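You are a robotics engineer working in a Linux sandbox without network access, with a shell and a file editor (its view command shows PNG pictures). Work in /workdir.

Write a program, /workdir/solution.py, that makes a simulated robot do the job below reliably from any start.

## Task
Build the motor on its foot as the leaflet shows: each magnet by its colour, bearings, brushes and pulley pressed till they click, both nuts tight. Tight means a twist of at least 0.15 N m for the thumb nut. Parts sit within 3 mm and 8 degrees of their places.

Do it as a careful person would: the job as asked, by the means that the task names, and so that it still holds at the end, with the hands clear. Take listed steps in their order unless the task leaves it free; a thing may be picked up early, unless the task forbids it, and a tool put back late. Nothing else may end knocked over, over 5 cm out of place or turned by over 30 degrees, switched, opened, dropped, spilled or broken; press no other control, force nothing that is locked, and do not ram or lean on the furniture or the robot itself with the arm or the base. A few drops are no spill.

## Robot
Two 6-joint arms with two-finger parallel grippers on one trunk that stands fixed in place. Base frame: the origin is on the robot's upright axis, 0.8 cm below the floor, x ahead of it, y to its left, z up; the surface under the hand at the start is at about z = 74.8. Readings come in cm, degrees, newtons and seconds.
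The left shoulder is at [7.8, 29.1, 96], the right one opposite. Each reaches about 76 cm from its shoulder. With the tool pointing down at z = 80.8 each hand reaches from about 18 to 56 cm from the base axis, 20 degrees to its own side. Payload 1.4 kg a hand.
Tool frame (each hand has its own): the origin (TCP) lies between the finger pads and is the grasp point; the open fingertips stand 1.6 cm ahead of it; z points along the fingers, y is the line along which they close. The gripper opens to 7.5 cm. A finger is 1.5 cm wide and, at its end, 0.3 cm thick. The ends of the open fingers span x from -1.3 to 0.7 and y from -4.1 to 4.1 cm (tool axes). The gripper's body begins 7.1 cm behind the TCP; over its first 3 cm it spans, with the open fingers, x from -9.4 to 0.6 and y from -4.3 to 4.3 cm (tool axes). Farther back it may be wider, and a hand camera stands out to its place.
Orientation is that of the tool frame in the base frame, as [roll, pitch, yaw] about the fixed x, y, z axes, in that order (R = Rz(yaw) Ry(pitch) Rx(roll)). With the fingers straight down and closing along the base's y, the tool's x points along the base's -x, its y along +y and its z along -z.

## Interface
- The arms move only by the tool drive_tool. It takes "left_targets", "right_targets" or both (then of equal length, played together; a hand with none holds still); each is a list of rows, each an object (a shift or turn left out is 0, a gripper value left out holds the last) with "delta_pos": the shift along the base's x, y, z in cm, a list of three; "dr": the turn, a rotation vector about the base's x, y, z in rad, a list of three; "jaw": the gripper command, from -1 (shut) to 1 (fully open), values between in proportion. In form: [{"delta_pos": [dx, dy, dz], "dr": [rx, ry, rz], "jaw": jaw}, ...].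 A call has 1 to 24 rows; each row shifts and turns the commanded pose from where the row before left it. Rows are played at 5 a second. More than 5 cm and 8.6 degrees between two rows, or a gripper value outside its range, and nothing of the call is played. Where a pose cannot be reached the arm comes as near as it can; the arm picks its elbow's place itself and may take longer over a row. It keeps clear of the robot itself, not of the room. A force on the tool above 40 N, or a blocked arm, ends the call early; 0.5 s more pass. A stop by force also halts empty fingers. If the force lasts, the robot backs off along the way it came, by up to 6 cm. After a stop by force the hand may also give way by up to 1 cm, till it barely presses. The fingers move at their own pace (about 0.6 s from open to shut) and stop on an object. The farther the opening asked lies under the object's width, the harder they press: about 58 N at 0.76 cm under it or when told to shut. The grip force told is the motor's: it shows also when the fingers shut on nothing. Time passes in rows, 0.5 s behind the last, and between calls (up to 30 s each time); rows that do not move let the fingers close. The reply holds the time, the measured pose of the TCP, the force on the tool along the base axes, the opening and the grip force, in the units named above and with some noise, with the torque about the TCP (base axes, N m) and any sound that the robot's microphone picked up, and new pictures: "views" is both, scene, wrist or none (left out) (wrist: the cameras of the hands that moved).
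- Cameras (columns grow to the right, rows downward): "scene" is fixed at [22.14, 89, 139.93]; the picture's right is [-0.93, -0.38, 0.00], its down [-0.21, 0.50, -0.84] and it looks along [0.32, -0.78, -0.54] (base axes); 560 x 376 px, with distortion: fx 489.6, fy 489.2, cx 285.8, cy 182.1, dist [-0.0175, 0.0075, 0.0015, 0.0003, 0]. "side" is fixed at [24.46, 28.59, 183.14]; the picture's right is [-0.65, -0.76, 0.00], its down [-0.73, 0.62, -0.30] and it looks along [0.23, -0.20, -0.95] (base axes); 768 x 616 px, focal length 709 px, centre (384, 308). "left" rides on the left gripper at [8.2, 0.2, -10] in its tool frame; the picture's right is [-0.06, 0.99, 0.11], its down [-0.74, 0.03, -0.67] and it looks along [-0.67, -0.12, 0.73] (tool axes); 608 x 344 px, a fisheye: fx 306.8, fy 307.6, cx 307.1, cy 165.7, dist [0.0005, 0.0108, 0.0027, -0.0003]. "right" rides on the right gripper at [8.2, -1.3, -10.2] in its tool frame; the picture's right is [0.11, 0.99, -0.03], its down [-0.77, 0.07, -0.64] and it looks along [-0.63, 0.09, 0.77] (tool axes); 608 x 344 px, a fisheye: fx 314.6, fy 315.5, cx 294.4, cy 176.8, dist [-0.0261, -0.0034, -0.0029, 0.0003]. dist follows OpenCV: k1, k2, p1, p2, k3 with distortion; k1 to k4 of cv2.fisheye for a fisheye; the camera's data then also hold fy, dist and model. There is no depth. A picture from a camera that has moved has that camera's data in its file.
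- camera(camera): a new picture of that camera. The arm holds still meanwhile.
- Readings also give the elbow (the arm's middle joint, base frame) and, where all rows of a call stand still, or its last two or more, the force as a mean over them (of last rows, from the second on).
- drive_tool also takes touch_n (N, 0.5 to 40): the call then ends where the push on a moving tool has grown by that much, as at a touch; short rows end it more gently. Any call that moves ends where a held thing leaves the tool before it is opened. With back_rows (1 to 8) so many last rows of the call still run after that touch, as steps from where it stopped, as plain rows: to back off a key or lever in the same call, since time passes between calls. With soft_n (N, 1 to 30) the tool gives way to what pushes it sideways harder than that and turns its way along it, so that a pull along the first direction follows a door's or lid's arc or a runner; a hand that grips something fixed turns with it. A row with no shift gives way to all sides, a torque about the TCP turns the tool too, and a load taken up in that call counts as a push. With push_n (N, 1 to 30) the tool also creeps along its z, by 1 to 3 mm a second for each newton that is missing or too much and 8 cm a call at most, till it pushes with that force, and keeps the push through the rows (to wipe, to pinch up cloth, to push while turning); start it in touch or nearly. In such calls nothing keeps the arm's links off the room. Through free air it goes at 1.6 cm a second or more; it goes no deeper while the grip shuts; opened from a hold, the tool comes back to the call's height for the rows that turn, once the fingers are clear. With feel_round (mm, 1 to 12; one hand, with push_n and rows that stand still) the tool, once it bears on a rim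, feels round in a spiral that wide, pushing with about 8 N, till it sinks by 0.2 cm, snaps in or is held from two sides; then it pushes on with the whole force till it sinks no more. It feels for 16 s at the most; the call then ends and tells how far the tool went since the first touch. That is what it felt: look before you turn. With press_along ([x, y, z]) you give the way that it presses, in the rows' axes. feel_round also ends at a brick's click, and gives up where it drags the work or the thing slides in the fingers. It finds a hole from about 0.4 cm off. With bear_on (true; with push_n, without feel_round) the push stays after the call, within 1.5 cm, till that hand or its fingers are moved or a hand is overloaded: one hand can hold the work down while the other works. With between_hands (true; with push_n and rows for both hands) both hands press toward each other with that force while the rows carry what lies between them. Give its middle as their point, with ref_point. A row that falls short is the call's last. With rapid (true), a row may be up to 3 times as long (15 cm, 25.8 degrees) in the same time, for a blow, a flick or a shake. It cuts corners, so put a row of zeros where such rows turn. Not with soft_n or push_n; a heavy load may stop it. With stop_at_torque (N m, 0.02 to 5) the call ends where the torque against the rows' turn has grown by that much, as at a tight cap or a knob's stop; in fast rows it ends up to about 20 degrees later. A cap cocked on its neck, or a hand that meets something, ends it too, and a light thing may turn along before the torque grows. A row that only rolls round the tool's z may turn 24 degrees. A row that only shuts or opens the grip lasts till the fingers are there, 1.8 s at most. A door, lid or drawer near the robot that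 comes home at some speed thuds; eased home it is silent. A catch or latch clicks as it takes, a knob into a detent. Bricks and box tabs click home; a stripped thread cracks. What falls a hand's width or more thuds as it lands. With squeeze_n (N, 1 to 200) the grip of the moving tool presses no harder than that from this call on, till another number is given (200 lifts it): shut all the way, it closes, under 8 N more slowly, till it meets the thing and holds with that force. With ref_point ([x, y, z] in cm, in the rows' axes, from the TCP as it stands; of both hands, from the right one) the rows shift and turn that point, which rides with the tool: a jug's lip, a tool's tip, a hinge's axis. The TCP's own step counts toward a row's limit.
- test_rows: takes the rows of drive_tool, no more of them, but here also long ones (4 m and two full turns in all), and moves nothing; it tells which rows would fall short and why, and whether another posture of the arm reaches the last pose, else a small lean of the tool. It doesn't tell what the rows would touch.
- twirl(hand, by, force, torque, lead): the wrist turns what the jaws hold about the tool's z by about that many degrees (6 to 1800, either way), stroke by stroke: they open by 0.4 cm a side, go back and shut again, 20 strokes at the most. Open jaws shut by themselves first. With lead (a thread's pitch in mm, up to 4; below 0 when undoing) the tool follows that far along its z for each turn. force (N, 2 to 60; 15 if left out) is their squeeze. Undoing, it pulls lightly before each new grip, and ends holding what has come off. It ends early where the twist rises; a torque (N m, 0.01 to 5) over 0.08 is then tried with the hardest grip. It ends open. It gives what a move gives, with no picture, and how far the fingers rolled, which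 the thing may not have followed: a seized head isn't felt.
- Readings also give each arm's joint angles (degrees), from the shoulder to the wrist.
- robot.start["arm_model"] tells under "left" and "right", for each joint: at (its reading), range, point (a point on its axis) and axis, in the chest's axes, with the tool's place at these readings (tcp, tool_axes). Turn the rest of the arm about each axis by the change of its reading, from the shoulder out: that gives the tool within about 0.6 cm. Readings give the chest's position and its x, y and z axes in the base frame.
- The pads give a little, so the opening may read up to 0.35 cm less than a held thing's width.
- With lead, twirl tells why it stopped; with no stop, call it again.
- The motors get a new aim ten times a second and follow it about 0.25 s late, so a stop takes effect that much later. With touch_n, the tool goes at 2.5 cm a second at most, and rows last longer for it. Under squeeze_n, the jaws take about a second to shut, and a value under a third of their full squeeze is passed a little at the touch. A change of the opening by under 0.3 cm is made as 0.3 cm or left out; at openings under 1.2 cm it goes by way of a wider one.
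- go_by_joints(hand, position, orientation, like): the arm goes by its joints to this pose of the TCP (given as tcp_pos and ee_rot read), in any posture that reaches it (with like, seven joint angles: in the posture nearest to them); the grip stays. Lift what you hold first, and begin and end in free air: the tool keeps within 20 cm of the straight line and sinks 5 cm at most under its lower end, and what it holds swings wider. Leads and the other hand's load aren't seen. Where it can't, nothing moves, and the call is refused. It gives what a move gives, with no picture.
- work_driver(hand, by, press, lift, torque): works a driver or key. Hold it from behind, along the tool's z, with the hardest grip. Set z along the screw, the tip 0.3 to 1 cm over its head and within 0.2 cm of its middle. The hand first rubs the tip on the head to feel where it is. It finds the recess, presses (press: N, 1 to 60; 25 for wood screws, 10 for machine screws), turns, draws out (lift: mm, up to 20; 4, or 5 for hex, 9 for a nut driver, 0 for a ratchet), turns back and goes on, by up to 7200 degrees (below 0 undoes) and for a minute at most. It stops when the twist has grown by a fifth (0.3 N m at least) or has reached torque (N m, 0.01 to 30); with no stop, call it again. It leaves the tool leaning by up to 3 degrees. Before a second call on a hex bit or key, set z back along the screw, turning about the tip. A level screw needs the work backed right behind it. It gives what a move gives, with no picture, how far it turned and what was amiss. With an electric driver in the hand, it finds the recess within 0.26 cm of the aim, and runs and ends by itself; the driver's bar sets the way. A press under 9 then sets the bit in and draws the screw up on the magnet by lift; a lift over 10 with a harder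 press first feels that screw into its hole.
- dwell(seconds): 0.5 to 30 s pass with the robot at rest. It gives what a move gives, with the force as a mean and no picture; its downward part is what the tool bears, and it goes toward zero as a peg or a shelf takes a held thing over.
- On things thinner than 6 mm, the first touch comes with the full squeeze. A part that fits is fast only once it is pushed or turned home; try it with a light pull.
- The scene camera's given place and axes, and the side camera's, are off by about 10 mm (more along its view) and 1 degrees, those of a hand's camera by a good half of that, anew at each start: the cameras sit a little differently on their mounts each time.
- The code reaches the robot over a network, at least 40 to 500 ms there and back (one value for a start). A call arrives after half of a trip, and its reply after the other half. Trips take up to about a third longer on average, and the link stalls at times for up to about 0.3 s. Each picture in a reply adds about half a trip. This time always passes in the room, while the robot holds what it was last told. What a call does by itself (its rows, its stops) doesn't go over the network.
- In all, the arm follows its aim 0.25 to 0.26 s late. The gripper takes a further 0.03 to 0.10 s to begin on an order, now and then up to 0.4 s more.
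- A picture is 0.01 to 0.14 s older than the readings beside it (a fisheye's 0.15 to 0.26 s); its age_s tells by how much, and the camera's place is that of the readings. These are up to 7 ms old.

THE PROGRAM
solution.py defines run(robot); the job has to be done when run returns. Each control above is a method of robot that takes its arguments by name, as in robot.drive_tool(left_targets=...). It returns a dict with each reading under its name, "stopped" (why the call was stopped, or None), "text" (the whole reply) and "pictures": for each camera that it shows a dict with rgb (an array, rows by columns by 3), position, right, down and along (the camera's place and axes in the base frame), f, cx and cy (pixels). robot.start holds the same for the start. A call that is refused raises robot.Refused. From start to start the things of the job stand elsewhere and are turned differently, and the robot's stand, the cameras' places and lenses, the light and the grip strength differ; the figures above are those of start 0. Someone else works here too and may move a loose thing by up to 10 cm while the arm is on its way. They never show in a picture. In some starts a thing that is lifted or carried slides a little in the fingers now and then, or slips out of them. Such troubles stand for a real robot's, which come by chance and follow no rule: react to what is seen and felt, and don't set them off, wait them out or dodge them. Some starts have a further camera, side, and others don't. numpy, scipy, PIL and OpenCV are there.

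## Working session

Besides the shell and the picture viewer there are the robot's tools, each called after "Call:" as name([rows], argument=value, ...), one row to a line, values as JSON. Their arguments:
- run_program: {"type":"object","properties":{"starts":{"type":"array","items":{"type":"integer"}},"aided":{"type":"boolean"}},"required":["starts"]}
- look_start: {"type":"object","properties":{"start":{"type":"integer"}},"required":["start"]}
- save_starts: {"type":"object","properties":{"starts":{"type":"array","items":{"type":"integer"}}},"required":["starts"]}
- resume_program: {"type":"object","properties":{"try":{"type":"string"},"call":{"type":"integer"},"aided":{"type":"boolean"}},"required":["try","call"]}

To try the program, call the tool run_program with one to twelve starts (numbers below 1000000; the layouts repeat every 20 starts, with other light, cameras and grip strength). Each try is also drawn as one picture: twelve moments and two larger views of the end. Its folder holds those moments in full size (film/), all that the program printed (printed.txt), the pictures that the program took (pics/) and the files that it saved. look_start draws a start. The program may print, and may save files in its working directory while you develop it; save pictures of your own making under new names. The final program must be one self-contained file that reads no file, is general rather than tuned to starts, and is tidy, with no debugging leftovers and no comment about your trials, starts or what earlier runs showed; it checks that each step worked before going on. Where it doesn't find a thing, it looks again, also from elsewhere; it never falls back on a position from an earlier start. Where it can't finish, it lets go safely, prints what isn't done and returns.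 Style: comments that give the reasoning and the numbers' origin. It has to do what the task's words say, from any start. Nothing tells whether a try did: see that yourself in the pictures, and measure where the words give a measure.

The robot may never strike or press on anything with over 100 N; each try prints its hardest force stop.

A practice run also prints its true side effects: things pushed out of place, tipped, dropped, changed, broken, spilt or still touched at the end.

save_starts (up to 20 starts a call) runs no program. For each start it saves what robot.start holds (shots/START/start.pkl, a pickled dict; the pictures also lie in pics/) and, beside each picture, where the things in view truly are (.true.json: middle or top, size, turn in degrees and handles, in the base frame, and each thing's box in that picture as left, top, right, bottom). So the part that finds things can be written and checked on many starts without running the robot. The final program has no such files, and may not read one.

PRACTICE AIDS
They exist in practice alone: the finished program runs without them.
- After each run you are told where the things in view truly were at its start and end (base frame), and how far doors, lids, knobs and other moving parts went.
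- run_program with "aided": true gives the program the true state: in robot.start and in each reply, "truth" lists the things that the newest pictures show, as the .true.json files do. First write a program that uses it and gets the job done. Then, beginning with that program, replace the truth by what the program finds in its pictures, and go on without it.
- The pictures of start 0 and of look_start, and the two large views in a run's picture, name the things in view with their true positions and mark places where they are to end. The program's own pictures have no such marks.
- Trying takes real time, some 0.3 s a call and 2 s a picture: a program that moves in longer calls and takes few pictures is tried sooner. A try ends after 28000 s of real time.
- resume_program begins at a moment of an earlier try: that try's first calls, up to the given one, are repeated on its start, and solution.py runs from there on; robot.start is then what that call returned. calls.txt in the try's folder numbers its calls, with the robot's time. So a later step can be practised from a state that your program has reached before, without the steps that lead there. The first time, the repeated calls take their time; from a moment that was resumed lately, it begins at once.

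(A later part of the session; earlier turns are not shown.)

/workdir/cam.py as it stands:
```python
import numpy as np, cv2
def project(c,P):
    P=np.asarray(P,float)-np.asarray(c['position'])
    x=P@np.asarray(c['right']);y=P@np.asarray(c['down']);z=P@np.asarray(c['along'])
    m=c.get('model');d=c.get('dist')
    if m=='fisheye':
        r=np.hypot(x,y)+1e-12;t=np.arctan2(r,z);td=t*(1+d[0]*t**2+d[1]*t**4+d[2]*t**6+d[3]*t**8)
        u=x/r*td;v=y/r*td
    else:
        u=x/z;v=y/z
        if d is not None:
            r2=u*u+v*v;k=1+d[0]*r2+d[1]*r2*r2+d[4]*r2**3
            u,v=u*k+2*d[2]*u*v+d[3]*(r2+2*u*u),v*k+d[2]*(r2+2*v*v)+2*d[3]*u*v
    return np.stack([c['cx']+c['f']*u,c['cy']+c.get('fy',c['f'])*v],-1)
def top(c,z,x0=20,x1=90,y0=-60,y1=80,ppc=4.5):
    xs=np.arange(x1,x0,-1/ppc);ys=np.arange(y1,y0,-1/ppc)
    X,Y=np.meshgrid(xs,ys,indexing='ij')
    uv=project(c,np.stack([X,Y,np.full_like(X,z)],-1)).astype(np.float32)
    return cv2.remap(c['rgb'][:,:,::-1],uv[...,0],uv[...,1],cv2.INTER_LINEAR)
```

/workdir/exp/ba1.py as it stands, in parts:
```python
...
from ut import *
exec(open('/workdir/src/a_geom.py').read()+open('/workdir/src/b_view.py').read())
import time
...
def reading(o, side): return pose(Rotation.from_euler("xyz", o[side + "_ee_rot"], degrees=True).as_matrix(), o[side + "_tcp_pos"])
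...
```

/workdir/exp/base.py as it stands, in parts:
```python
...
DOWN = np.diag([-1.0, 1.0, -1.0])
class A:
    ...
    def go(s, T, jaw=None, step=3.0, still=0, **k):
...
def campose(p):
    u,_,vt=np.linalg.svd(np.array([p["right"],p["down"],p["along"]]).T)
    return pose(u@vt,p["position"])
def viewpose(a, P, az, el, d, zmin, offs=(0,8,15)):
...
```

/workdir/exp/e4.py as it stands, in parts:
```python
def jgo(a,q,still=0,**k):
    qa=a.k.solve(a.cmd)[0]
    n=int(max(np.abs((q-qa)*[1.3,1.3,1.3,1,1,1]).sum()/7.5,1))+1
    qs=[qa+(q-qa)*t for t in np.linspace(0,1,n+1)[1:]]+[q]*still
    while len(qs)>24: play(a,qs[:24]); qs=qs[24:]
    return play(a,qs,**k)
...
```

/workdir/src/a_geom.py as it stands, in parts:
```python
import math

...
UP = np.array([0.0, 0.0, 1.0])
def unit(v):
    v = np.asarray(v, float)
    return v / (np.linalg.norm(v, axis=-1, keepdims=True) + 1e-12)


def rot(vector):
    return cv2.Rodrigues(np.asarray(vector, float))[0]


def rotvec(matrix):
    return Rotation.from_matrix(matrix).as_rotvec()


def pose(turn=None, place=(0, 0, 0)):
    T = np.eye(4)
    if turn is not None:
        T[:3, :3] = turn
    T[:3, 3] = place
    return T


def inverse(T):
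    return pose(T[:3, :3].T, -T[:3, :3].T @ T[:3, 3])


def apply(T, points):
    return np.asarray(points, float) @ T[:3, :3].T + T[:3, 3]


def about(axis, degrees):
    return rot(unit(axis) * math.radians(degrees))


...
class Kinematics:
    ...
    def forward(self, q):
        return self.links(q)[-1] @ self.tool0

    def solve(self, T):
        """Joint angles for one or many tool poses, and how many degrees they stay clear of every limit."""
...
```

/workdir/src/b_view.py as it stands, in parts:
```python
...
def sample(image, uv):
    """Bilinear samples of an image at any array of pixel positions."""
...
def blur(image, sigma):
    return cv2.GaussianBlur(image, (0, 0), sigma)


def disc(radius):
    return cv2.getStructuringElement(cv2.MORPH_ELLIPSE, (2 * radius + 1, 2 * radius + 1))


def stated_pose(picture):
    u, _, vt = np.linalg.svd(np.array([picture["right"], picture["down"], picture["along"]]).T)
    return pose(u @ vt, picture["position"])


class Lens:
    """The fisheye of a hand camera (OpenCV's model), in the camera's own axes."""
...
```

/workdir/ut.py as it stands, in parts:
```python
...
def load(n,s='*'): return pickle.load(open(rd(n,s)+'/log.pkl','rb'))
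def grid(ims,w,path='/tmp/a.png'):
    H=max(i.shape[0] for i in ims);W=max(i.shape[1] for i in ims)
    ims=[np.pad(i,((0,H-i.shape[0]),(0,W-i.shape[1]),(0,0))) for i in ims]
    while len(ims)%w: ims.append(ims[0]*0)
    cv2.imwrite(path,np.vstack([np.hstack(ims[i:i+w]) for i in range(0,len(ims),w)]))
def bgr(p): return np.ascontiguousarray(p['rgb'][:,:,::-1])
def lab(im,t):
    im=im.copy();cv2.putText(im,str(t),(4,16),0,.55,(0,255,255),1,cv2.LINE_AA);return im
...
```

```bash
cd /workdir
cat > src/c_arm.py <<'E'


# ---------------------------------------------------------------- arms

# Degrees that a joint stays behind its command for friction, and half its gear play.
BAND = np.array([0.5, 1.2, 0.85, 0.85, 0.56, 0.7])
PLAY = np.array([0.17, 0.08, 0.05, 0.1, 0.13, 0.16])
# N m that a motor gives for each degree between command and reading.
STIFFNESS = np.radians([80.0, 80.0, 80.0, 10.0, 10.0, 10.0])
# Degrees that the two bending wrist joints sag, unread, under the level hand's weight.
SAG = (0.8, 0.35)
OPEN = 7.5


class Failure(Exception):
    """A step didn't work; the caller looks again and tries anew."""


class Arm:
    def __init__(self, robot, side):
        self.robot, self.side = robot, side
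        self.kin = Kinematics(robot.start, side)
        picture = robot.start["pictures"][side]
        self.lens = Lens(picture)
        self.read(robot.start)
        self.stated_mount = inverse(self.reading) @ stated_pose(picture)
        self.mount = self.stated_mount
        self.offset, self.residue, self.slack = np.zeros(6), np.zeros(6), np.zeros(6)
        self.command, self.jaw = self.q.copy(), OPEN
        self.held = None

    def read(self, reply):
        side = self.side
        turn = Rotation.from_euler("xyz", reply[side + "_ee_rot"], degrees=True).as_matrix()
        self.reading = pose(turn, reply[side + "_tcp_pos"])
        self.q = self.kin.refine(np.array(reply[side + "_joint angles"])[list(self.kin.JOINTS)], self.reading)
        self.width = reply[side + "_grip_width"]
        self.force = np.array(reply.get(side + "_mean force", reply[side + "_contact_force"]))
        self.torque = np.array(reply[side + "_wrist_torque"])
        self.reply = reply

    def bend(self, q):
        """What the true joint angles have beyond the motors' readings q."""
        pitch, swing = math.radians(180 - q[1] - q[2] - q[3]), math.radians(90 - q[4])
        return self.offset + [0, 0, 0, SAG[0] * math.sin(pitch), SAG[1] * math.sin(swing) * math.cos(pitch), 0]

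    def angles(self):
        return self.q + self.bend(self.q) - self.slack + self.residue

    def tool(self):
        return self.kin.forward(self.angles())

    def play(self, commands, jaw=None, **options):
        """Plays joint commands as rows; returns why the robot stopped early, or None."""
        self.jaw = self.jaw if jaw is None else jaw
        for first in range(0, len(commands), 24):
            rows, before, motor = [], self.kin.forward(self.command), self.q
            for command in commands[first:first + 24]:
                T = self.kin.forward(command)
                rows.append({"delta_pos": (T[:3, 3] - before[:3, 3]).tolist(),
                             "dr": rotvec(T[:3, :3] @ before[:3, :3].T).tolist()})
                before = T
                moved = np.clip(motor, command - BAND, command + BAND)
                self.slack, motor = np.clip(self.slack + moved - motor, -PLAY, PLAY), moved
            if jaw is not None:
                rows[0]["jaw"] = float(np.clip(2 * jaw / OPEN - 1, -1, 1))
            self.read(self.robot.drive_tool(**{self.side + "_targets": rows}, **options))
            if self.reply["stopped"]:
                self.command = self.q.copy()
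                return self.reply["stopped"]
            self.command = np.array(command)
        return None

    def steps(self, corners, step):
        """Joint commands along a polyline from the present command, at most `step` cm of tool travel apart."""
        out, last = [], self.command
        for corner in corners:
            J = max((self.kin.jacobian(q) @ np.radians(corner - last) for q in (last, (last + corner) / 2, corner)),
                    key=lambda twist: np.linalg.norm(twist[3:]))
            count = int(max(np.linalg.norm(J[3:]) / step, np.linalg.norm(J[:3]) * 36 / step,
                            np.abs(corner - last).max() * 0.5 / step)) + 1
            out += [last + (corner - last) * (i + 1) / count for i in range(count)]
            last = corner
        return out
E
cat >> src/a_geom.py <<'E'

    def jacobian(self, q, point=None):
        """Turn (rad) and shift (cm) of the tool at a point, for one radian of each joint."""
        links = np.array(self.links(q))
        point = (links[-1] @ self.tool0)[:3, 3] if point is None else point
        axes = np.einsum("jab,jb->ja", links[:, :3, :3], self.axes)
        pivots = np.einsum("jab,jb->ja", links[:, :3, :3], self.points) + links[:, :3, 3]
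        return np.vstack([axes.T, np.cross(axes, point - pivots).T])

    def refine(self, q, T):
        """Joint readings come in tenths of a degree; the TCP, in tenths of a millimetre, sharpens them."""
        weight = np.array([1 / math.radians(0.1)] * 3 + [1 / 0.015] * 3)
        J = self.jacobian(q) * weight[:, None] * math.radians(1)
        return q + np.linalg.solve(J.T @ J + np.eye(6) / 0.1 ** 2, J.T @ (weight * difference(T, self.forward(q))))
E
python3 - <<'E'
s=open('/workdir/src/a_geom.py').read()
s=s.replace('''def about(''','''def difference(A, B):
    """The turn (rad, base axes) and shift that lead from pose B to pose A."""
    return np.r_[rotvec(A[:3, :3] @ B[:3, :3].T), A[:3, 3] - B[:3, 3]]


def moved(T, twist):
    return pose(rot(twist[:3]) @ T[:3, :3], T[:3, 3] + twist[3:])


def shifted(T, shift):
    T = np.array(T)
    T[..., :3, 3] += shift
    return T


def about(''')
open('/workdir/src/a_geom.py','w').write(s)
s=open('/workdir/src/c_arm.py').read()
s=s.replace("moved = np.clip","dragged = np.clip").replace("self.slack + moved - motor, -PLAY, PLAY), moved","self.slack + dragged - motor, -PLAY, PLAY), dragged")
open('/workdir/src/c_arm.py','w').write(s)
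E
cat > src/e_table.py <<'E'


# ---------------------------------------------------------------- the table's grain as a map

GRID = 8                               # map cells per cm: a hand camera's resolution from 38 cm
MAP_LOW, MAP_SIZE = np.array([16.0, -72.0]), (76 * GRID, 160 * GRID)
BLOCK = 24                             # cells per patch: 3 cm hold several streaks of the grain
# What the calibrated arm model leaves open: degrees per joint, then rad and cm at the camera.
JOINT_DOUBT = np.array([0.14, 0.1, 0.1, 0.16, 0.16, 0.2])
POSE_DOUBT = np.array([0.001] * 3 + [0.03] * 3)


class View:
    """One picture of a hand camera with the arm's state; T is the best estimate of the camera's pose."""

    def __init__(self, arm, picture):
        self.arm, self.lens, self.rgb = arm, arm.lens, np.ascontiguousarray(picture["rgb"])
        self.q = arm.kin.refine(arm.q, stated_pose(picture) @ inverse(arm.stated_mount))
        self.slack, self.width = arm.slack.copy(), arm.width
        self.T = self.predicted()
        self.free = hand_mask(arm, arm.width)

    def angles(self):
        return self.q + self.arm.bend(self.q) - self.slack

    def predicted(self):
        return self.arm.kin.forward(self.angles()) @ self.arm.mount

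    def jacobian(self):
        return self.arm.kin.jacobian(self.angles(), self.T[:3, 3]) * math.radians(1)

    def doubt(self):
        J = self.jacobian() * JOINT_DOUBT
        return J @ J.T + np.diag(POSE_DOUBT ** 2)

    def project(self, points):
        return self.lens.project((points - self.T[:3, 3]) @ self.T[:3, :3])

    def shows(self, uv):
        return sample(self.free, uv) > 0.99

    def logs(self):
        return np.log(blur(self.rgb.astype(np.float32), 0.9) + 8)


def tints(logs):
    """Two colour measures free of brightness: the first is even all over the table, the second shows its grain."""
    return logs @ np.array([[-0.4, 1.0], [1.0, -0.7], [-0.6, -0.3]], np.float32)


class Grain:
    """The grain on a piece of the map, with weights that say where it is known."""

    def __init__(self, texture, weight, soft=0.0):
        self.texture = blur(texture, soft) if soft else texture
        self.weight = weight
        self.inner = cv2.erode((weight > 0).astype(np.float32), disc(2))
        self.dx, self.dy = cv2.Sobel(self.texture, -1, 1, 0) / 8, cv2.Sobel(self.texture, -1, 0, 1) / 8

    def flow(self, other):
        """Patch centres, how far the other's grain lies from this one's there (cells), and root weights."""
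        rows, columns = (n // BLOCK for n in self.texture.shape)
        both = self.inner * other.inner

        def mean(x):
            return cv2.resize((x * both)[:rows * BLOCK, :columns * BLOCK], (columns, rows), interpolation=cv2.INTER_AREA)

        full = mean(1) > 0.5
        if not full.any():
            return np.zeros((0, 2)), np.zeros((0, 2)), np.zeros((0, 2, 2))
        change = self.texture - other.texture
        # Products of the two pictures' gradients: their noise is independent and drops out.
        mixed = mean(self.dx * other.dy + self.dy * other.dx) / 2
        H = np.stack([mean(self.dx * other.dx), mixed, mixed, mean(self.dy * other.dy)], -1)[full].reshape(-1, 2, 2).astype(float)
        pull = np.stack([mean((self.dx + other.dx) * change), mean((self.dy + other.dy) * change)], -1)[full] / 2
        values, vectors = np.linalg.eigh(H)
        noise = mean(change * change)[full] + 1e-7
        good = (values[:, 0] > 1e-9) & (mean(self.texture * other.texture)[full] > 0.6 * noise)
        # About 20 independent samples lie in a patch.
        weight = np.sqrt(20 * values[good] / noise[good, None])[..., None] * vectors[good].transpose(0, 2, 1) * GRID
        return (np.argwhere(full)[good][:, ::-1] + 0.5) * BLOCK, np.linalg.solve(H[good], pull[good][..., None])[..., 0], weight


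class Table:
    """The table top's height and grain. Matching pictures on it finds where the cameras truly were."""

    def __init__(self, height):
        self.z = height
        self.tint = {}
        self.sum, self.weight = np.zeros(MAP_SIZE[::-1], np.float32), np.zeros(MAP_SIZE[::-1], np.float32)

    def points(self, cells):
        xy = cells / GRID + MAP_LOW
        return np.concatenate([xy, np.full(xy.shape[:-1] + (1,), self.z)], -1)

    def learn_colour(self, views):
        for side in {view.arm.side for view in views}:
            seen = []
            for view in views:
                if view.arm.side == side:
                    uv, sharp = self.lookup(view)
                    uv = uv[::8, 14 * GRID:46 * GRID:8][sharp[::8, 14 * GRID:46 * GRID:8] > 0]
                    seen.append(sample(tints(view.logs()), uv[view.shows(uv)]))
            self.tint[side] = np.median(np.concatenate(seen), 0)

    def lookup(self, view, window=None):
        """For each map cell its pixel in the view, and a weight that falls with the pixel's size on the table."""
        (x0, y0), (x1, y1) = window or ((0, 0), MAP_SIZE)
        coarse = np.stack(np.meshgrid(np.arange(x0, x1, 4), np.arange(y0, y1, 4)), -1) + 1.5
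        points = self.points(coarse)
        stretch = ((points - view.T[:3, 3]) ** 2).sum(-1) / max(view.T[2, 3] - self.z, 0.1)
        fine = cv2.resize(np.dstack([view.project(points), stretch]).astype(np.float32), (x1 - x0, y1 - y0))
        return np.ascontiguousarray(fine[..., :2]), (fine[..., 2] < 110) / (1 + (fine[..., 2] / 45) ** 4)

    def grain(self, view, window=None, hidden=None):
        logs = view.logs()
        tint = tints(logs)
        edge = np.sqrt((cv2.Sobel(logs, -1, 1, 0) ** 2 + cv2.Sobel(logs, -1, 0, 1) ** 2).sum(-1)) / 8
        bare = (np.abs(tint[..., 0] - self.tint[view.arm.side][0]) < 0.08) & (edge < 0.06)
        bare = cv2.morphologyEx(bare.astype(np.uint8), cv2.MORPH_CLOSE, disc(1)) * view.free
        bare = cv2.erode(bare if hidden is None else bare * ~hidden, disc(2))
        uv, sharp = self.lookup(view, window)
        known = ((cv2.remap(bare, uv, None, cv2.INTER_LINEAR) > 0.99) & (sharp > 0)).astype(np.float32)
        flat = cv2.remap(np.ascontiguousarray(tint[..., 1]), uv, None, cv2.INTER_LINEAR) * known
        # A band pass: without the sensor's grain, and without the slow changes of the light.
        texture = blur(flat, 1) / (blur(known, 1) + 1e-5) - blur(flat, 6) / (blur(known, 6) + 1e-5)
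        return texture * known, (known * sharp).astype(np.float32)

    def rays(self, view, cells):
        return unit(apply(inverse(view.T), self.points(cells)))

    def hits(self, T, rays):
        """Where a camera's rays meet the table, and how that changes as the camera turns and shifts."""
        d = rays @ T[:3, :3].T
        reach = d * ((self.z - T[2, 3]) / d[:, 2:])
        slide = np.concatenate([np.tile(np.eye(2), (len(d), 1, 1)), (-d[:, :2] / d[:, 2:])[..., None]], -1)
        return T[:2, 3] + reach[:, :2], np.concatenate([np.cross(reach[:, None], slide), slide], -1)

    def coarse_matches(self, views):
        """Features of the grain, for pictures that may still be 10 cm out of register."""
        sift, found, matches = cv2.SIFT_create(contrastThreshold=0.02, edgeThreshold=30), [], []
        for view in views:
            texture, weight = self.grain(view)
            image = np.clip(128 + 2000 * texture, 0, 255).astype(np.uint8)
            keys = list({k.pt: k for k in sift.detect(image, cv2.erode((weight > 0).astype(np.uint8), disc(4)))}.values())
            for key in keys:
                key.angle = 0
            keys, codes = sift.compute(image, keys)
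            found.append((np.array([k.pt for k in keys]), codes))
        for i, j in itertools.combinations(range(len(views)), 2):
            if min(len(found[i][0]), len(found[j][0])) < 10:
                continue
            pairs = [a for a, b in cv2.BFMatcher().knnMatch(found[i][1], found[j][1], 2) if a.distance < 0.8 * b.distance]
            a, b = found[i][0][[p.queryIdx for p in pairs]], found[j][0][[p.trainIdx for p in pairs]]
            near = np.linalg.norm(a - b, axis=1) < 15 * GRID
            if near.sum() < 8:
                continue
            warp, agree = cv2.estimateAffine2D(a[near], b[near], ransacReprojThreshold=5)
            if warp is not None and agree.sum() >= 8 and np.abs(warp[:, :2] - np.eye(2)).max() < 0.5:
                keep = np.flatnonzero(near)[agree[:, 0] > 0]
                matches.append((i, j, self.rays(views[i], a[keep]), self.rays(views[j], b[keep]),
                                np.tile(np.eye(2) / 0.15, (len(keep), 1, 1))))
        return matches

    def fine_matches(self, views):
        grains, matches = [Grain(*self.grain(view)) for view in views], []
        for i, j in itertools.combinations(range(len(views)), 2):
            cells, shift, weight = grains[i].flow(grains[j])
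            if len(cells) >= 4:
                matches.append((i, j, self.rays(views[i], cells - shift / 2), self.rays(views[j], cells + shift / 2), weight))
        return matches

    def adjust(self, arms, views, matches, rounds):
        """Least squares over the cameras' poses, each arm's joint offsets and camera mount, and the table's height."""
        count = len(views)
        size = 6 * count + 12 * len(arms) + 1
        heights = [view.T[2, 3] - self.z for view in views]
        for left in range(rounds, 0, -1):
            H, g = np.zeros((size, size)), np.zeros(size)

            def add(index, J, r, information=None):
                JT = J.T if information is None else J.T @ information
                H[np.ix_(index, index)] += JT @ J
                g[index] += JT @ r

            for i, j, a, b, weight in matches:
                (x, Ja), (y, Jb) = self.hits(views[i].T, a), self.hits(views[j].T, b)
                # Misses count relative to the cameras' height, or shrinking everything would lessen them.
                height = views[i].T[2, 3] + views[j].T[2, 3] - 2 * self.z
                weight = weight * (heights[i] + heights[j]) / height
                r, J = (weight @ (x - y)[..., None])[..., 0], weight @ np.concatenate([Ja, -Jb], -1)
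                J[..., [5, 11]] -= r[..., None] / height
                J = np.concatenate([J, -J[..., [5]] - J[..., [11]]], -1)
                trust = 1 / np.hypot(1, np.linalg.norm(r, axis=1) / max(2, 1.6 ** (left - 2)))
                add(np.r_[6 * i:6 * i + 6, 6 * j:6 * j + 6, size - 1],
                    (J * trust[:, None, None]).reshape(-1, 13), (r * trust[:, None]).ravel())
            for i, view in enumerate(views):
                first = 6 * count + 12 * arms.index(view.arm)
                axes = np.kron(np.eye(2), view.arm.kin.forward(view.angles())[:3, :3])
                add(np.r_[6 * i:6 * i + 6, first:first + 12], np.hstack([np.eye(6), -view.jacobian(), -axes]),
                    difference(view.T, view.predicted()), np.linalg.inv(view.doubt()))
            for k, arm in enumerate(arms):
                first = 6 * count + 12 * k
                add(np.r_[first:first + 6], np.eye(6), arm.offset, np.diag(np.array([0.6, 0.6, 0.6, 2.5, 2.5, 2.5]) ** -2))
                add(np.r_[first + 6:first + 12], np.eye(6), difference(arm.mount, arm.seen_mount), arm.mount_information)
            H[-1, -1] += 0.1
            step = -np.linalg.solve(H, g)
            for i, view in enumerate(views):
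                view.T = moved(view.T, step[6 * i:6 * i + 6])
            for k, arm in enumerate(arms):
                first = 6 * count + 12 * k
                arm.offset = arm.offset + step[first:first + 6]
                arm.mount = moved(arm.mount, step[first + 6:first + 12])
            self.z += step[-1]

    def calibrate(self, arms, views):
        self.learn_colour(views)
        self.adjust(arms, views, self.coarse_matches(views), 10)
        for _ in range(2):
            self.adjust(arms, views, self.fine_matches(views), 3)
        for view in views:
            texture, weight = self.grain(view)
            self.sum += texture * weight
            self.weight += weight

    def register(self, view, hidden=None):
        """Corrects a new picture's camera pose by the map; the arm's model fills in what the grain leaves open."""
        middle = (view.T[:2, 3] + 16 * view.T[:2, 2] - MAP_LOW) * GRID
        low = np.clip((middle - 30 * GRID).astype(int), 0, np.array(MAP_SIZE) - 60 * GRID)
        window = (tuple(low), tuple(low + 60 * GRID))
        cut = np.s_[low[1]:low[1] + 60 * GRID, low[0]:low[0] + 60 * GRID]
        mapped = self.sum[cut] / (self.weight[cut] + 1e-6)
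        expected, information = view.predicted(), np.linalg.inv(2 * view.doubt())
        H = information
        for soft in (2.0, 0.8, 0.0):
            texture, known = self.grain(view, window, hidden)
            cells, shift, weight = Grain(texture, known, soft).flow(Grain(mapped, self.weight[cut], soft))
            rays, places = self.rays(view, cells + low - shift / 2), self.points(cells + low + shift / 2)[:, :2]
            for tolerance in (12, 5, 2, 2):
                x, J = self.hits(view.T, rays)
                r = (weight @ (x - places)[..., None])[..., 0]
                trust = 1 / np.hypot(1, np.linalg.norm(r, axis=1) / tolerance)
                J, r = (weight @ J * trust[:, None, None]).reshape(-1, 6), (r * trust[:, None]).ravel()
                H = J.T @ J + information
                view.T = moved(view.T, -np.linalg.solve(H, J.T @ r + information @ difference(view.T, expected)))
        view.information, view.patches = H, len(cells)
E
sed -i 's/^import math/import itertools\nimport math/' src/a_geom.py
cat > exp/tmpmask.py <<'E'
def hand_mask(arm,w):
    m=np.zeros(arm.lens.shape,np.float32);m[2:-2,2:-2]=1;return m
E
python3 - <<'E'
import pickle,sys
sys.path.insert(0,'/workdir')
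from ut import *
exec(''.join(open('/workdir/src/'+f).read() for f in('a_geom.py','b_view.py','c_arm.py')))
class R: pass
ms=[]
for s in range(20):
    R.start=pickle.load(open(f'/workdir/shots/{s}/start.pkl','rb'))
    for side in('left','right'):
        a=Arm(R,side);ms.append(np.r_[a.mount[:3,3],a.mount[:3,2],a.q])
ms=np.array(ms);print(ms.mean(0),ms.min(0),ms.max(0),sep='\n')
ims=[]
for s in (2,7,18):
    d=pickle.load(open(f'/workdir/shots/{s}/start.pkl','rb'));ims.append(bgr(d['pictures']['scene']))
for s in (1,8,14):
    from cam import top
    d=pickle.load(open(f'/workdir/shots/{s}/start.pkl','rb'));im=top(d['pictures']['side'],89.3,-10,50,-50,50,5.6)
    for x in (0,10,20):cv2.line(im,(0,int((50-x)*5.6)),(40,int((50-x)*5.6)),(0,255,255))
    ims.append(im)
grid(ims,3)
E
```

```text
[  8.161   0.086 -10.175  -0.602  -0.001   0.793   2.101   9.258  92.304  78.577  90.05    1.953]
[  7.635  -1.369 -10.574  -0.671  -0.127   0.734 -40.422  -5.933  76.018  59.193  89.016 -39.81 ]
[  8.669   1.563  -9.845  -0.534   0.13    0.842  46.496  26.709 110.224  85.197  90.897  45.458]
```

View /tmp/a.png

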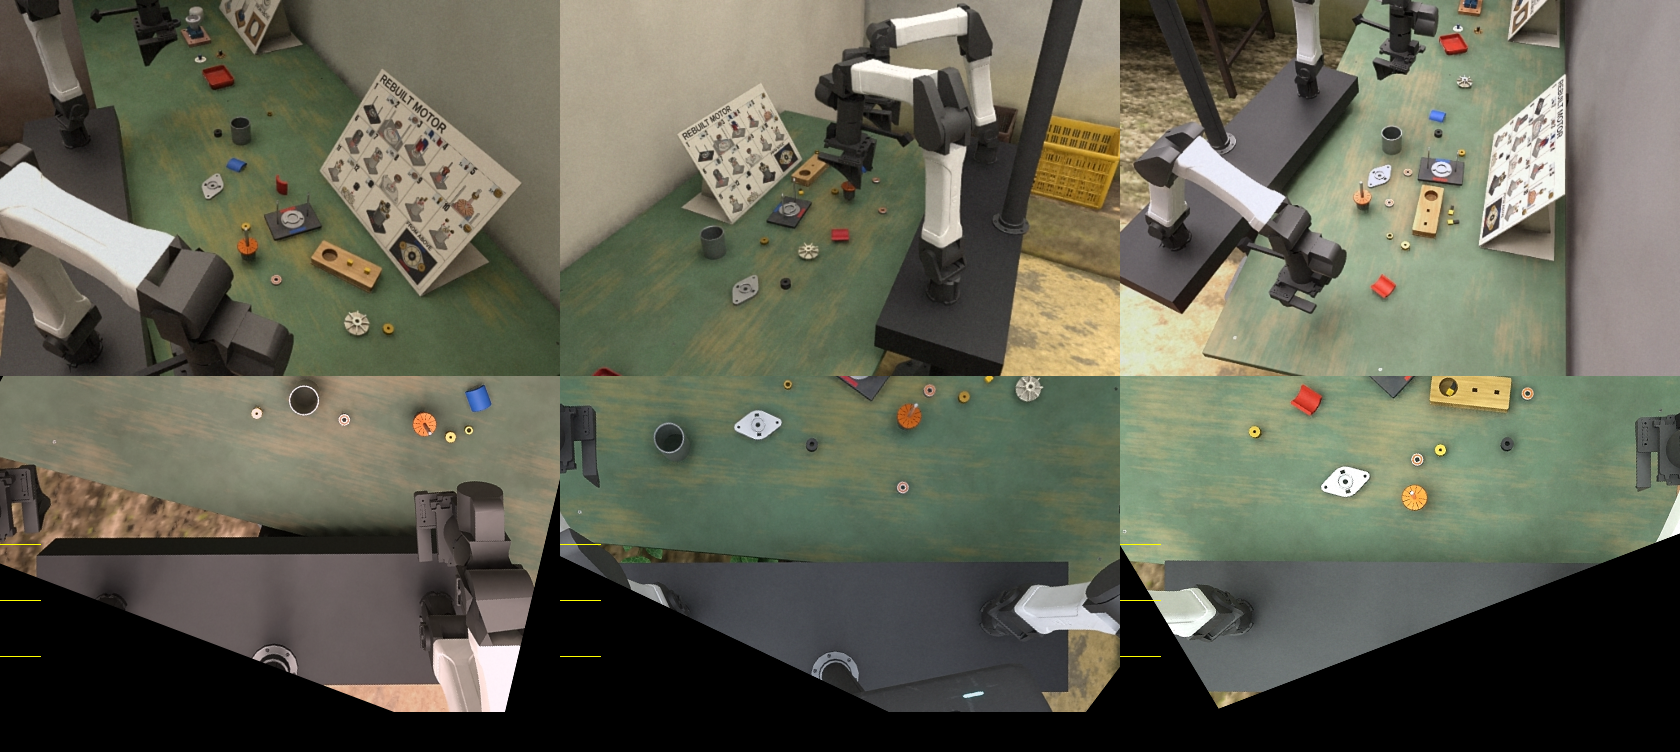

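```bash
cd /workdir; sed -n '1,6p' exp/e4.py >> exp/base.py; cat > exp/e5.py <<'E'
SV=[[-35,12,92,76,90,0],[-25,42,58,70,90,-80],[-10,42,58,80,110,70],[0,0,110,70,90,0],[10,42,58,75,70,-70],[25,45,55,60,90,0],[30,42,58,75,70,85],[50,10,95,75,90,20],[50,25,80,75,105,90]]
def main(r):
    L = A(r, "left"); R = A(r, "right")
    th={}
    for t in r.start["truth"]: th.setdefault(t["name"],[]).append(t)
    z0=th["motor foot"][0]["foot_top_z"][0]
    def tag(t): r.log[-1][2]["tag"]=t
    for a in (L,R): jgo(a,np.array(SV[0],float))
    for a in (L,R):
        a.go(a.cmd,jaw=-1)
        for q in SV: jgo(a,np.array(q,float),still=2,views="wrist"); tag("survey")
        jgo(a,np.array([-10,30,80,70,60 if a is L else 60,90.]))
        for j in (-1,-.5,0,.5,1): a.go(a.cmd,jaw=j,still=4,views="wrist"); tag("finger")
        jgo(a,np.array(SV[0],float))
    rng=np.random.default_rng(1)
    a=L
    for roll in (-110,-55,0,55,110):
        T=pose(about(UP,45+roll)@DOWN,[33,-10,z0+15]); R.go(T,still=2,views="wrist"); tag("posed")
        for az,el in ((-100,25),(-70,40)):
            U=viewpose(L,T[:3,3]+[0,0,4],az,el,33,z0+15,offs=(-15,-8))
            L.go(U,still=2,views="wrist"); tag("other")
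    jgo(R,np.array(SV[0],float))
    obs=np.array([[*t["centre"][:2],t["foot_top_z"][1],max(t["size"])/2] for t in r.start["truth"]])
    G=np.array([[0,4.1,1.6],[0,-4.1,1.6],[-9.4,6,-7],[-9.4,-6,-7],[0,6,-7],[0,-6,-7],[-4,0,-7],[-3,5,-3],[-3,-5,-3],[10,0,-8],[2,0,-12],[-4,0,-15],[-4,0,-22]])
    for a,sg in ((L,1),(R,-1)):
        C = inverse(reading(r.start,a.side)) @ campose(r.start["pictures"][a.side])
        for n in sorted(th,key=lambda n:th[n][0]["centre"][1]*sg):
            t=min(th[n],key=lambda t:t["centre"][0])
            if t["centre"][1]*sg<0: continue
            P=np.array(t["centre"]); size=max(t["size"]); 
            if n=="motor foot": P[2]-=2.5
            cand=[]
            for i in range(2500):
                Rm=rot(np.r_[rng.normal(0,.5,2),0])@about(UP,rng.uniform(-180,180))@DOWN
                d=rng.uniform(10,16)+size*.8
                T=pose(Rm,P-Rm@apply(C,unit([rng.uniform(-.2,.2),rng.uniform(-.3,-.1),1])*d))
                g=apply(T,G)
                if g[:,2].min()<z0+2.5 or g[:,0].min()<20 or g[:,0].max()>70: continue
                if (np.maximum(np.linalg.norm(g[:,None,:2]-obs[:,:2],axis=-1)-obs[:,3]-2,g[:,None,2]-obs[:,2])<2.5).any(): continue
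                if a.k.solve(T)[1]>3: cand.append((d,unit(P-(T@C)[:3,3]),T))
            got=[]
            for k in range(4 if cand else 0):
                c=max(cand,key=lambda c:min([np.linalg.norm(c[1]-g) for g in got]+[1])-c[0]*.08); got.append(c[1])
                U=a.cmd.copy(); 
                for W in (U,c[2]):
                    h=max(h for h in range(0,20) if h==0 or (W[2,3]+h<z0+18 and a.k.solve(shifted(W,[0,0,h]))[1]>0))
                    q=a.k.solve(shifted(W,[0,0,h]))[0]
                    if W is U: a.go(shifted(W,[0,0,h]))
                    q2=q.copy()
                    while apply(a.k.forward(q2),G)[:,2].min()<z0+15: q2[1]-=2
                    jgo(a,q2)
                jgo(a,q); a.go(c[2],still=2,views="wrist"); tag(n)
        q=a.k.solve(a.cmd)[0]; q[1]-=25; jgo(a,q); jgo(a,np.array(SV[0],float))
E
cat src/a_geom.py exp/base.py exp/e5.py > solution.py; python3 - <<'E'
from ut import *
for s in range(20):
    d=pickle.load(open(f'/workdir/shots/{s}/start.pkl','rb'));o=[]
    for c in ('left','right'):
        g=d['pictures'][c]['rgb'].astype(np.float32).mean(-1);G=lambda g:np.hypot(cv2.Sobel(g,-1,1,0),cv2.Sobel(g,-1,0,1))
        o.append('%.2f/%.1f'%(np.percentile(G(g),99.7)/np.percentile(G(cv2.GaussianBlur(g,(0,0),2)),99.7),np.median(np.abs(g-cv2.GaussianBlur(g,(0,0),1.5)))*1.5))
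    print(s,*o,end=' | ')
E
```

```text
0 2.29/1.2 2.57/1.1 | 1 2.36/1.2 2.09/1.4 | 2 2.39/2.4 2.76/1.9 | 3 2.01/2.1 2.44/1.3 | 4 2.31/1.7 2.13/1.5 | 5 1.95/1.2 2.57/2.4 | 6 2.27/2.4 2.71/2.2 | 7 2.63/1.3 1.97/1.0 | 8 2.37/1.3 2.06/2.4 | 9 2.43/1.7 2.24/1.4 | 10 2.25/1.4 2.12/1.1 | 11 1.91/1.3 2.21/1.4 | 12 2.22/1.9 2.28/1.5 | 13 2.22/2.2 2.88/1.8 | 14 2.15/1.2 2.39/2.1 | 15 2.10/1.2 2.32/1.9 | 16 1.86/1.2 2.03/2.3 | 17 2.44/1.1 2.79/2.4 | 18 2.28/1.6 2.69/1.8 | 19 2.21/1.0 2.03/1.5 | 
```

Call:
run_program(starts=[17,7], aided=true)

```text
start 17: the program ran to its end; ended at 568 s after 253 calls; force stops 0; side effects: none; picture: runs/007_start17/film.png
truly, at the start (base frame, cm): motor foot middle [53.1, 5.4, 78.0], turned 95.0 degrees; copper armature middle [37.5, 5.4, 78.7], turned 121.0 degrees; brass spacer middle [35.8, -22.9, 73.6], turned 169.0 degrees; steel motor can middle [31.6, 20.0, 76.3], turned 155.0 degrees; end shield middle [67.4, 45.3, 73.9], turned -1.0 degrees; cooling fan middle [52.7, 33.9, 74.2], turned -161.0 degrees; ball bearing middle [42.3, -4.3, 73.6], turned -38.0 degrees; red magnet middle [65.0, 22.2, 74.0], turned 176.0 degrees; blue magnet middle [55.5, 23.8, 74.0], turned -67.0 degrees; ball bearing middle [37.2, 14.1, 73.6], turned -118.0 degrees; yellow carbon brush middle [68.3, -10.0, 73.6], turned -18.0 degrees; yellow carbon brush middle [59.7, -19.1, 75.5], turned 101.0 degrees; thumb nut middle [45.8, -12.6, 73.9], turned 10.0 degrees; thumb nut middle [52.1, -19.2, 73.9], turned 77.0 degrees; black pulley middle [44.7, 27.1, 73.9], turned -70.0 degrees
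truly, at the end (base frame, cm): motor foot middle [53.1, 5.4, 78.0], turned 95.0 degrees; copper armature middle [37.5, 5.4, 78.7], turned 121.0 degrees; brass spacer middle [35.8, -22.9, 73.6], turned 169.0 degrees; steel motor can middle [31.6, 20.0, 76.3], turned 155.0 degrees; end shield middle [67.4, 45.3, 73.9], turned -1.0 degrees; cooling fan middle [52.7, 33.9, 74.2], turned -161.0 degrees; ball bearing middle [42.3, -4.3, 73.6], turned -38.0 degrees; red magnet middle [65.0, 22.2, 74.0], turned 176.0 degrees; blue magnet middle [58.3, 28.7, 74.0], turned -75.0 degrees; ball bearing middle [37.2, 14.1, 73.6], turned -118.0 degrees; yellow carbon brush middle [68.3, -10.0, 73.6], turned -18.0 degrees; yellow carbon brush middle [59.7, -19.1, 75.5], turned 101.0 degrees; thumb nut middle [45.8, -12.6, 73.9], turned 10.0 degrees; thumb nut middle [52.1, -19.2, 73.9], turned 77.0 degrees; black pulley middle [44.7, 27.1, 73.9], turned -70.0 degrees; scrap tray middle [53.6, 74.2, 74.5], turned -30.0 degrees
CRASH Refused('row 1 steps farther than a row can; nothing moved')

start 7: the program ran to its end; ended at 741 s after 332 calls; force stops 0; side effects: none; picture: runs/007_start7/film.png
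truly, at the start (base frame, cm): motor foot middle [55.1, 3.9, 79.8], turned -88.0 degrees; copper armature middle [41.6, -9.2, 80.5], turned -23.0 degrees; brass spacer middle [62.2, -31.8, 75.2], turned 116.0 degrees; steel motor can middle [65.8, 26.6, 78.0], turned 66.0 degrees; end shield middle [50.9, 36.0, 75.4], turned -89.0 degrees; cooling fan middle [42.5, 18.1, 75.8], turned 3.0 degrees; ball bearing middle [30.3, -7.2, 75.2], turned 132.0 degrees; red magnet middle [37.4, 8.5, 75.6], turned 113.0 degrees; blue magnet middle [43.6, -28.3, 75.6], turned -110.0 degrees; ball bearing middle [37.2, -22.1, 75.2], turned -65.0 degrees; yellow carbon brush middle [56.8, -7.3, 75.2], turned -147.0 degrees; yellow carbon brush middle [58.0, -24.4, 77.1], turned 85.0 degrees; thumb nut middle [55.3, 18.6, 75.4], turned -46.0 degrees; thumb nut middle [46.8, -10.8, 75.4], turned -88.0 degrees; black pulley middle [42.8, 30.7, 75.5], turned 118.0 degrees; parts block middle [58.5, -19.2, 76.0], turned -95.0 degrees
truly, at the end (base frame, cm): motor foot middle [55.1, 3.9, 79.8], turned -88.0 degrees; copper armature middle [41.6, -9.2, 80.5], turned -23.0 degrees; brass spacer middle [62.2, -31.8, 75.2], turned 116.0 degrees; steel motor can middle [65.8, 26.6, 78.0], turned 66.0 degrees; end shield middle [50.9, 36.0, 75.4], turned -89.0 degrees; cooling fan middle [42.5, 18.1, 75.8], turned 3.0 degrees; ball bearing middle [30.3, -7.2, 75.2], turned 132.0 degrees; red magnet middle [37.4, 8.5, 75.6], turned 113.0 degrees; blue magnet middle [43.6, -28.3, 75.6], turned -110.0 degrees; ball bearing middle [37.2, -22.1, 75.2], turned -65.0 degrees; yellow carbon brush middle [56.8, -7.3, 75.2], turned -147.0 degrees; yellow carbon brush middle [58.0, -24.4, 77.1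], turned 85.0 degrees; thumb nut middle [55.3, 18.6, 75.4], turned -46.0 degrees; thumb nut middle [46.8, -10.8, 75.4], turned -88.0 degrees; black pulley middle [42.8, 30.7, 75.5], turned 118.0 degrees
```

```bash
cd /workdir; cat > exp/off7.py <<'E'
import sys;sys.path.insert(0,'/workdir')
from ut import *
import time,os
exec(open('/workdir/exp/tmpmask.py').read()+''.join(open(f).read() for f in sorted(glob.glob('/workdir/src/[a-f]_*.py'))))
def getviews(s,cache=True):
    L=load(7,s)
    class R: start=L[0][2]
    arms=[Arm(R,x) for x in('left','right')]
    V=[]
    for a in arms: a.seen_mount=a.mount; a.mount_information=np.diag(np.array([.009]*3+[.6]*3)**-2); a.cT=a.reading
    for _,k,o in L[1:]:
        for a in arms:
            m=a.q
            for row in k.get(a.side+'_targets',[]):
                a.cT=moved(a.cT,np.r_[row.get('dr',[0,0,0]),row.get('delta_pos',[0,0,0])]);c=a.kin.solve(a.cT)[0]
                d=np.clip(m,c-BAND,c+BAND);a.slack=np.clip(a.slack+d-m,-PLAY,PLAY);m=d
            a.read(o)
            if a.side in o['pictures']:
                v=View(a,o['pictures'][a.side]);v.tag=o.get('tag');v.truth=o['truth'];V.append(v)
    f=f'/tmp/v7_{s}.pkl'
    tb=Table(74.)
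    if cache and os.path.exists(f):
        Ts,tb.__dict__,ar=pickle.load(open(f,'rb'))
        for v,T in zip(V,Ts): v.T=T
        for a,x in zip(arms,ar): a.offset,a.mount=x
    else:
        t=time.time();tb.calibrate(arms,[v for v in V if v.tag=='survey']);print('time',time.time()-t,'z',tb.z,L[0][2]['truth'][0]['foot_top_z'])
        for a in arms: print(a.offset.round(2),(difference(a.mount,a.stated_mount)*[57,57,57,1,1,1]).round(2))
        t=time.time();E=[]
        for v in V:
            if v.tag!='survey':
                v.T=v.predicted();tb.register(v);E.append(np.r_[difference(v.T,v.predicted())*[57,57,57,1,1,1],v.patches,np.sqrt(np.diag(np.linalg.inv(v.information)))*[57,57,57,1,1,1]])
        E=np.array(E);print((time.time()-t)/len(E),E.mean(0).round(2),E.std(0).round(2),np.abs(E).max(0).round(2),sep='\n')
        pickle.dump(([v.T for v in V],tb.__dict__,[(a.offset,a.mount) for a in arms]),open(f,'wb'))
    return V,tb,arms
if __name__=='__main__':
    ims=[]
    for s in (17,7):
        V,tb,arms=getviews(s,False)
    g=lambda v:(255*(v.rgb[:,:,::-1]/255.)**.6).astype(np.uint8)
    V,tb,arms=getviews(17)
    F=[v for v in V if v.tag=='finger'];O=[v for v in V if v.tag=='other']
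    grid([cv2.resize(g(v)[110:,80:540],None,fx=2,fy=2,interpolation=cv2.INTER_CUBIC) for v in (F[5],F[7],F[9],F[4])],2)
    grid([lab(g(v)[::-1,::-1],i) for i,v in enumerate(O[:9])],3,'/tmp/b.png')
E
export OMP_NUM_THREADS=1; python3 exp/off7.py
```

```text
time 17.428101301193237 z 72.79589131446482 [73.2, 82.7]
[-1.6   0.56  0.4   2.25  1.31  0.45] [ 0.41 -0.54 -0.09 -0.47  0.24  1.31]
[ 1.88  0.3   0.77 -3.29 -0.66 -2.44] [-0.27  0.09 -0.12  0.38  0.12 -0.36]
0.09657536054912366
[-0.1  -0.09 -0.09  0.09 -0.01  0.06 97.72  0.06  0.05  0.06  0.02  0.03  0.02]
[ 0.41  0.3   0.34  0.09  0.12  0.13 48.15  0.08  0.08  0.11  0.03  0.04  0.03]
[  1.02   0.69   0.87   0.41   0.42   0.39 165.     0.27   0.31   0.35   0.11   0.18   0.15]
time 17.719024181365967 z 76.09423013482049 [74.8, 84.8]
[ 2.4  -0.42 -1.28 -2.37 -0.28  2.19] [-0.5   0.05 -0.07 -0.26 -0.15 -0.6 ]
[-2.98 -0.5  -0.03  2.43 -2.13 -1.35] [ 0.08 -0.39 -0.22  0.02  0.91 -0.71]
0.09685329768968665
[-0.01 -0.08 -0.07  0.07 -0.02  0.12 78.28  0.1   0.09  0.1   0.04  0.05  0.04]
[ 0.36  0.2   0.36  0.18  0.23  0.15 53.48  0.1   0.1   0.12  0.04  0.04  0.04]
[  1.32   0.6    2.33   0.63   0.7    0.41 179.     0.37   0.39   0.35   0.13   0.16   0.14]
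```

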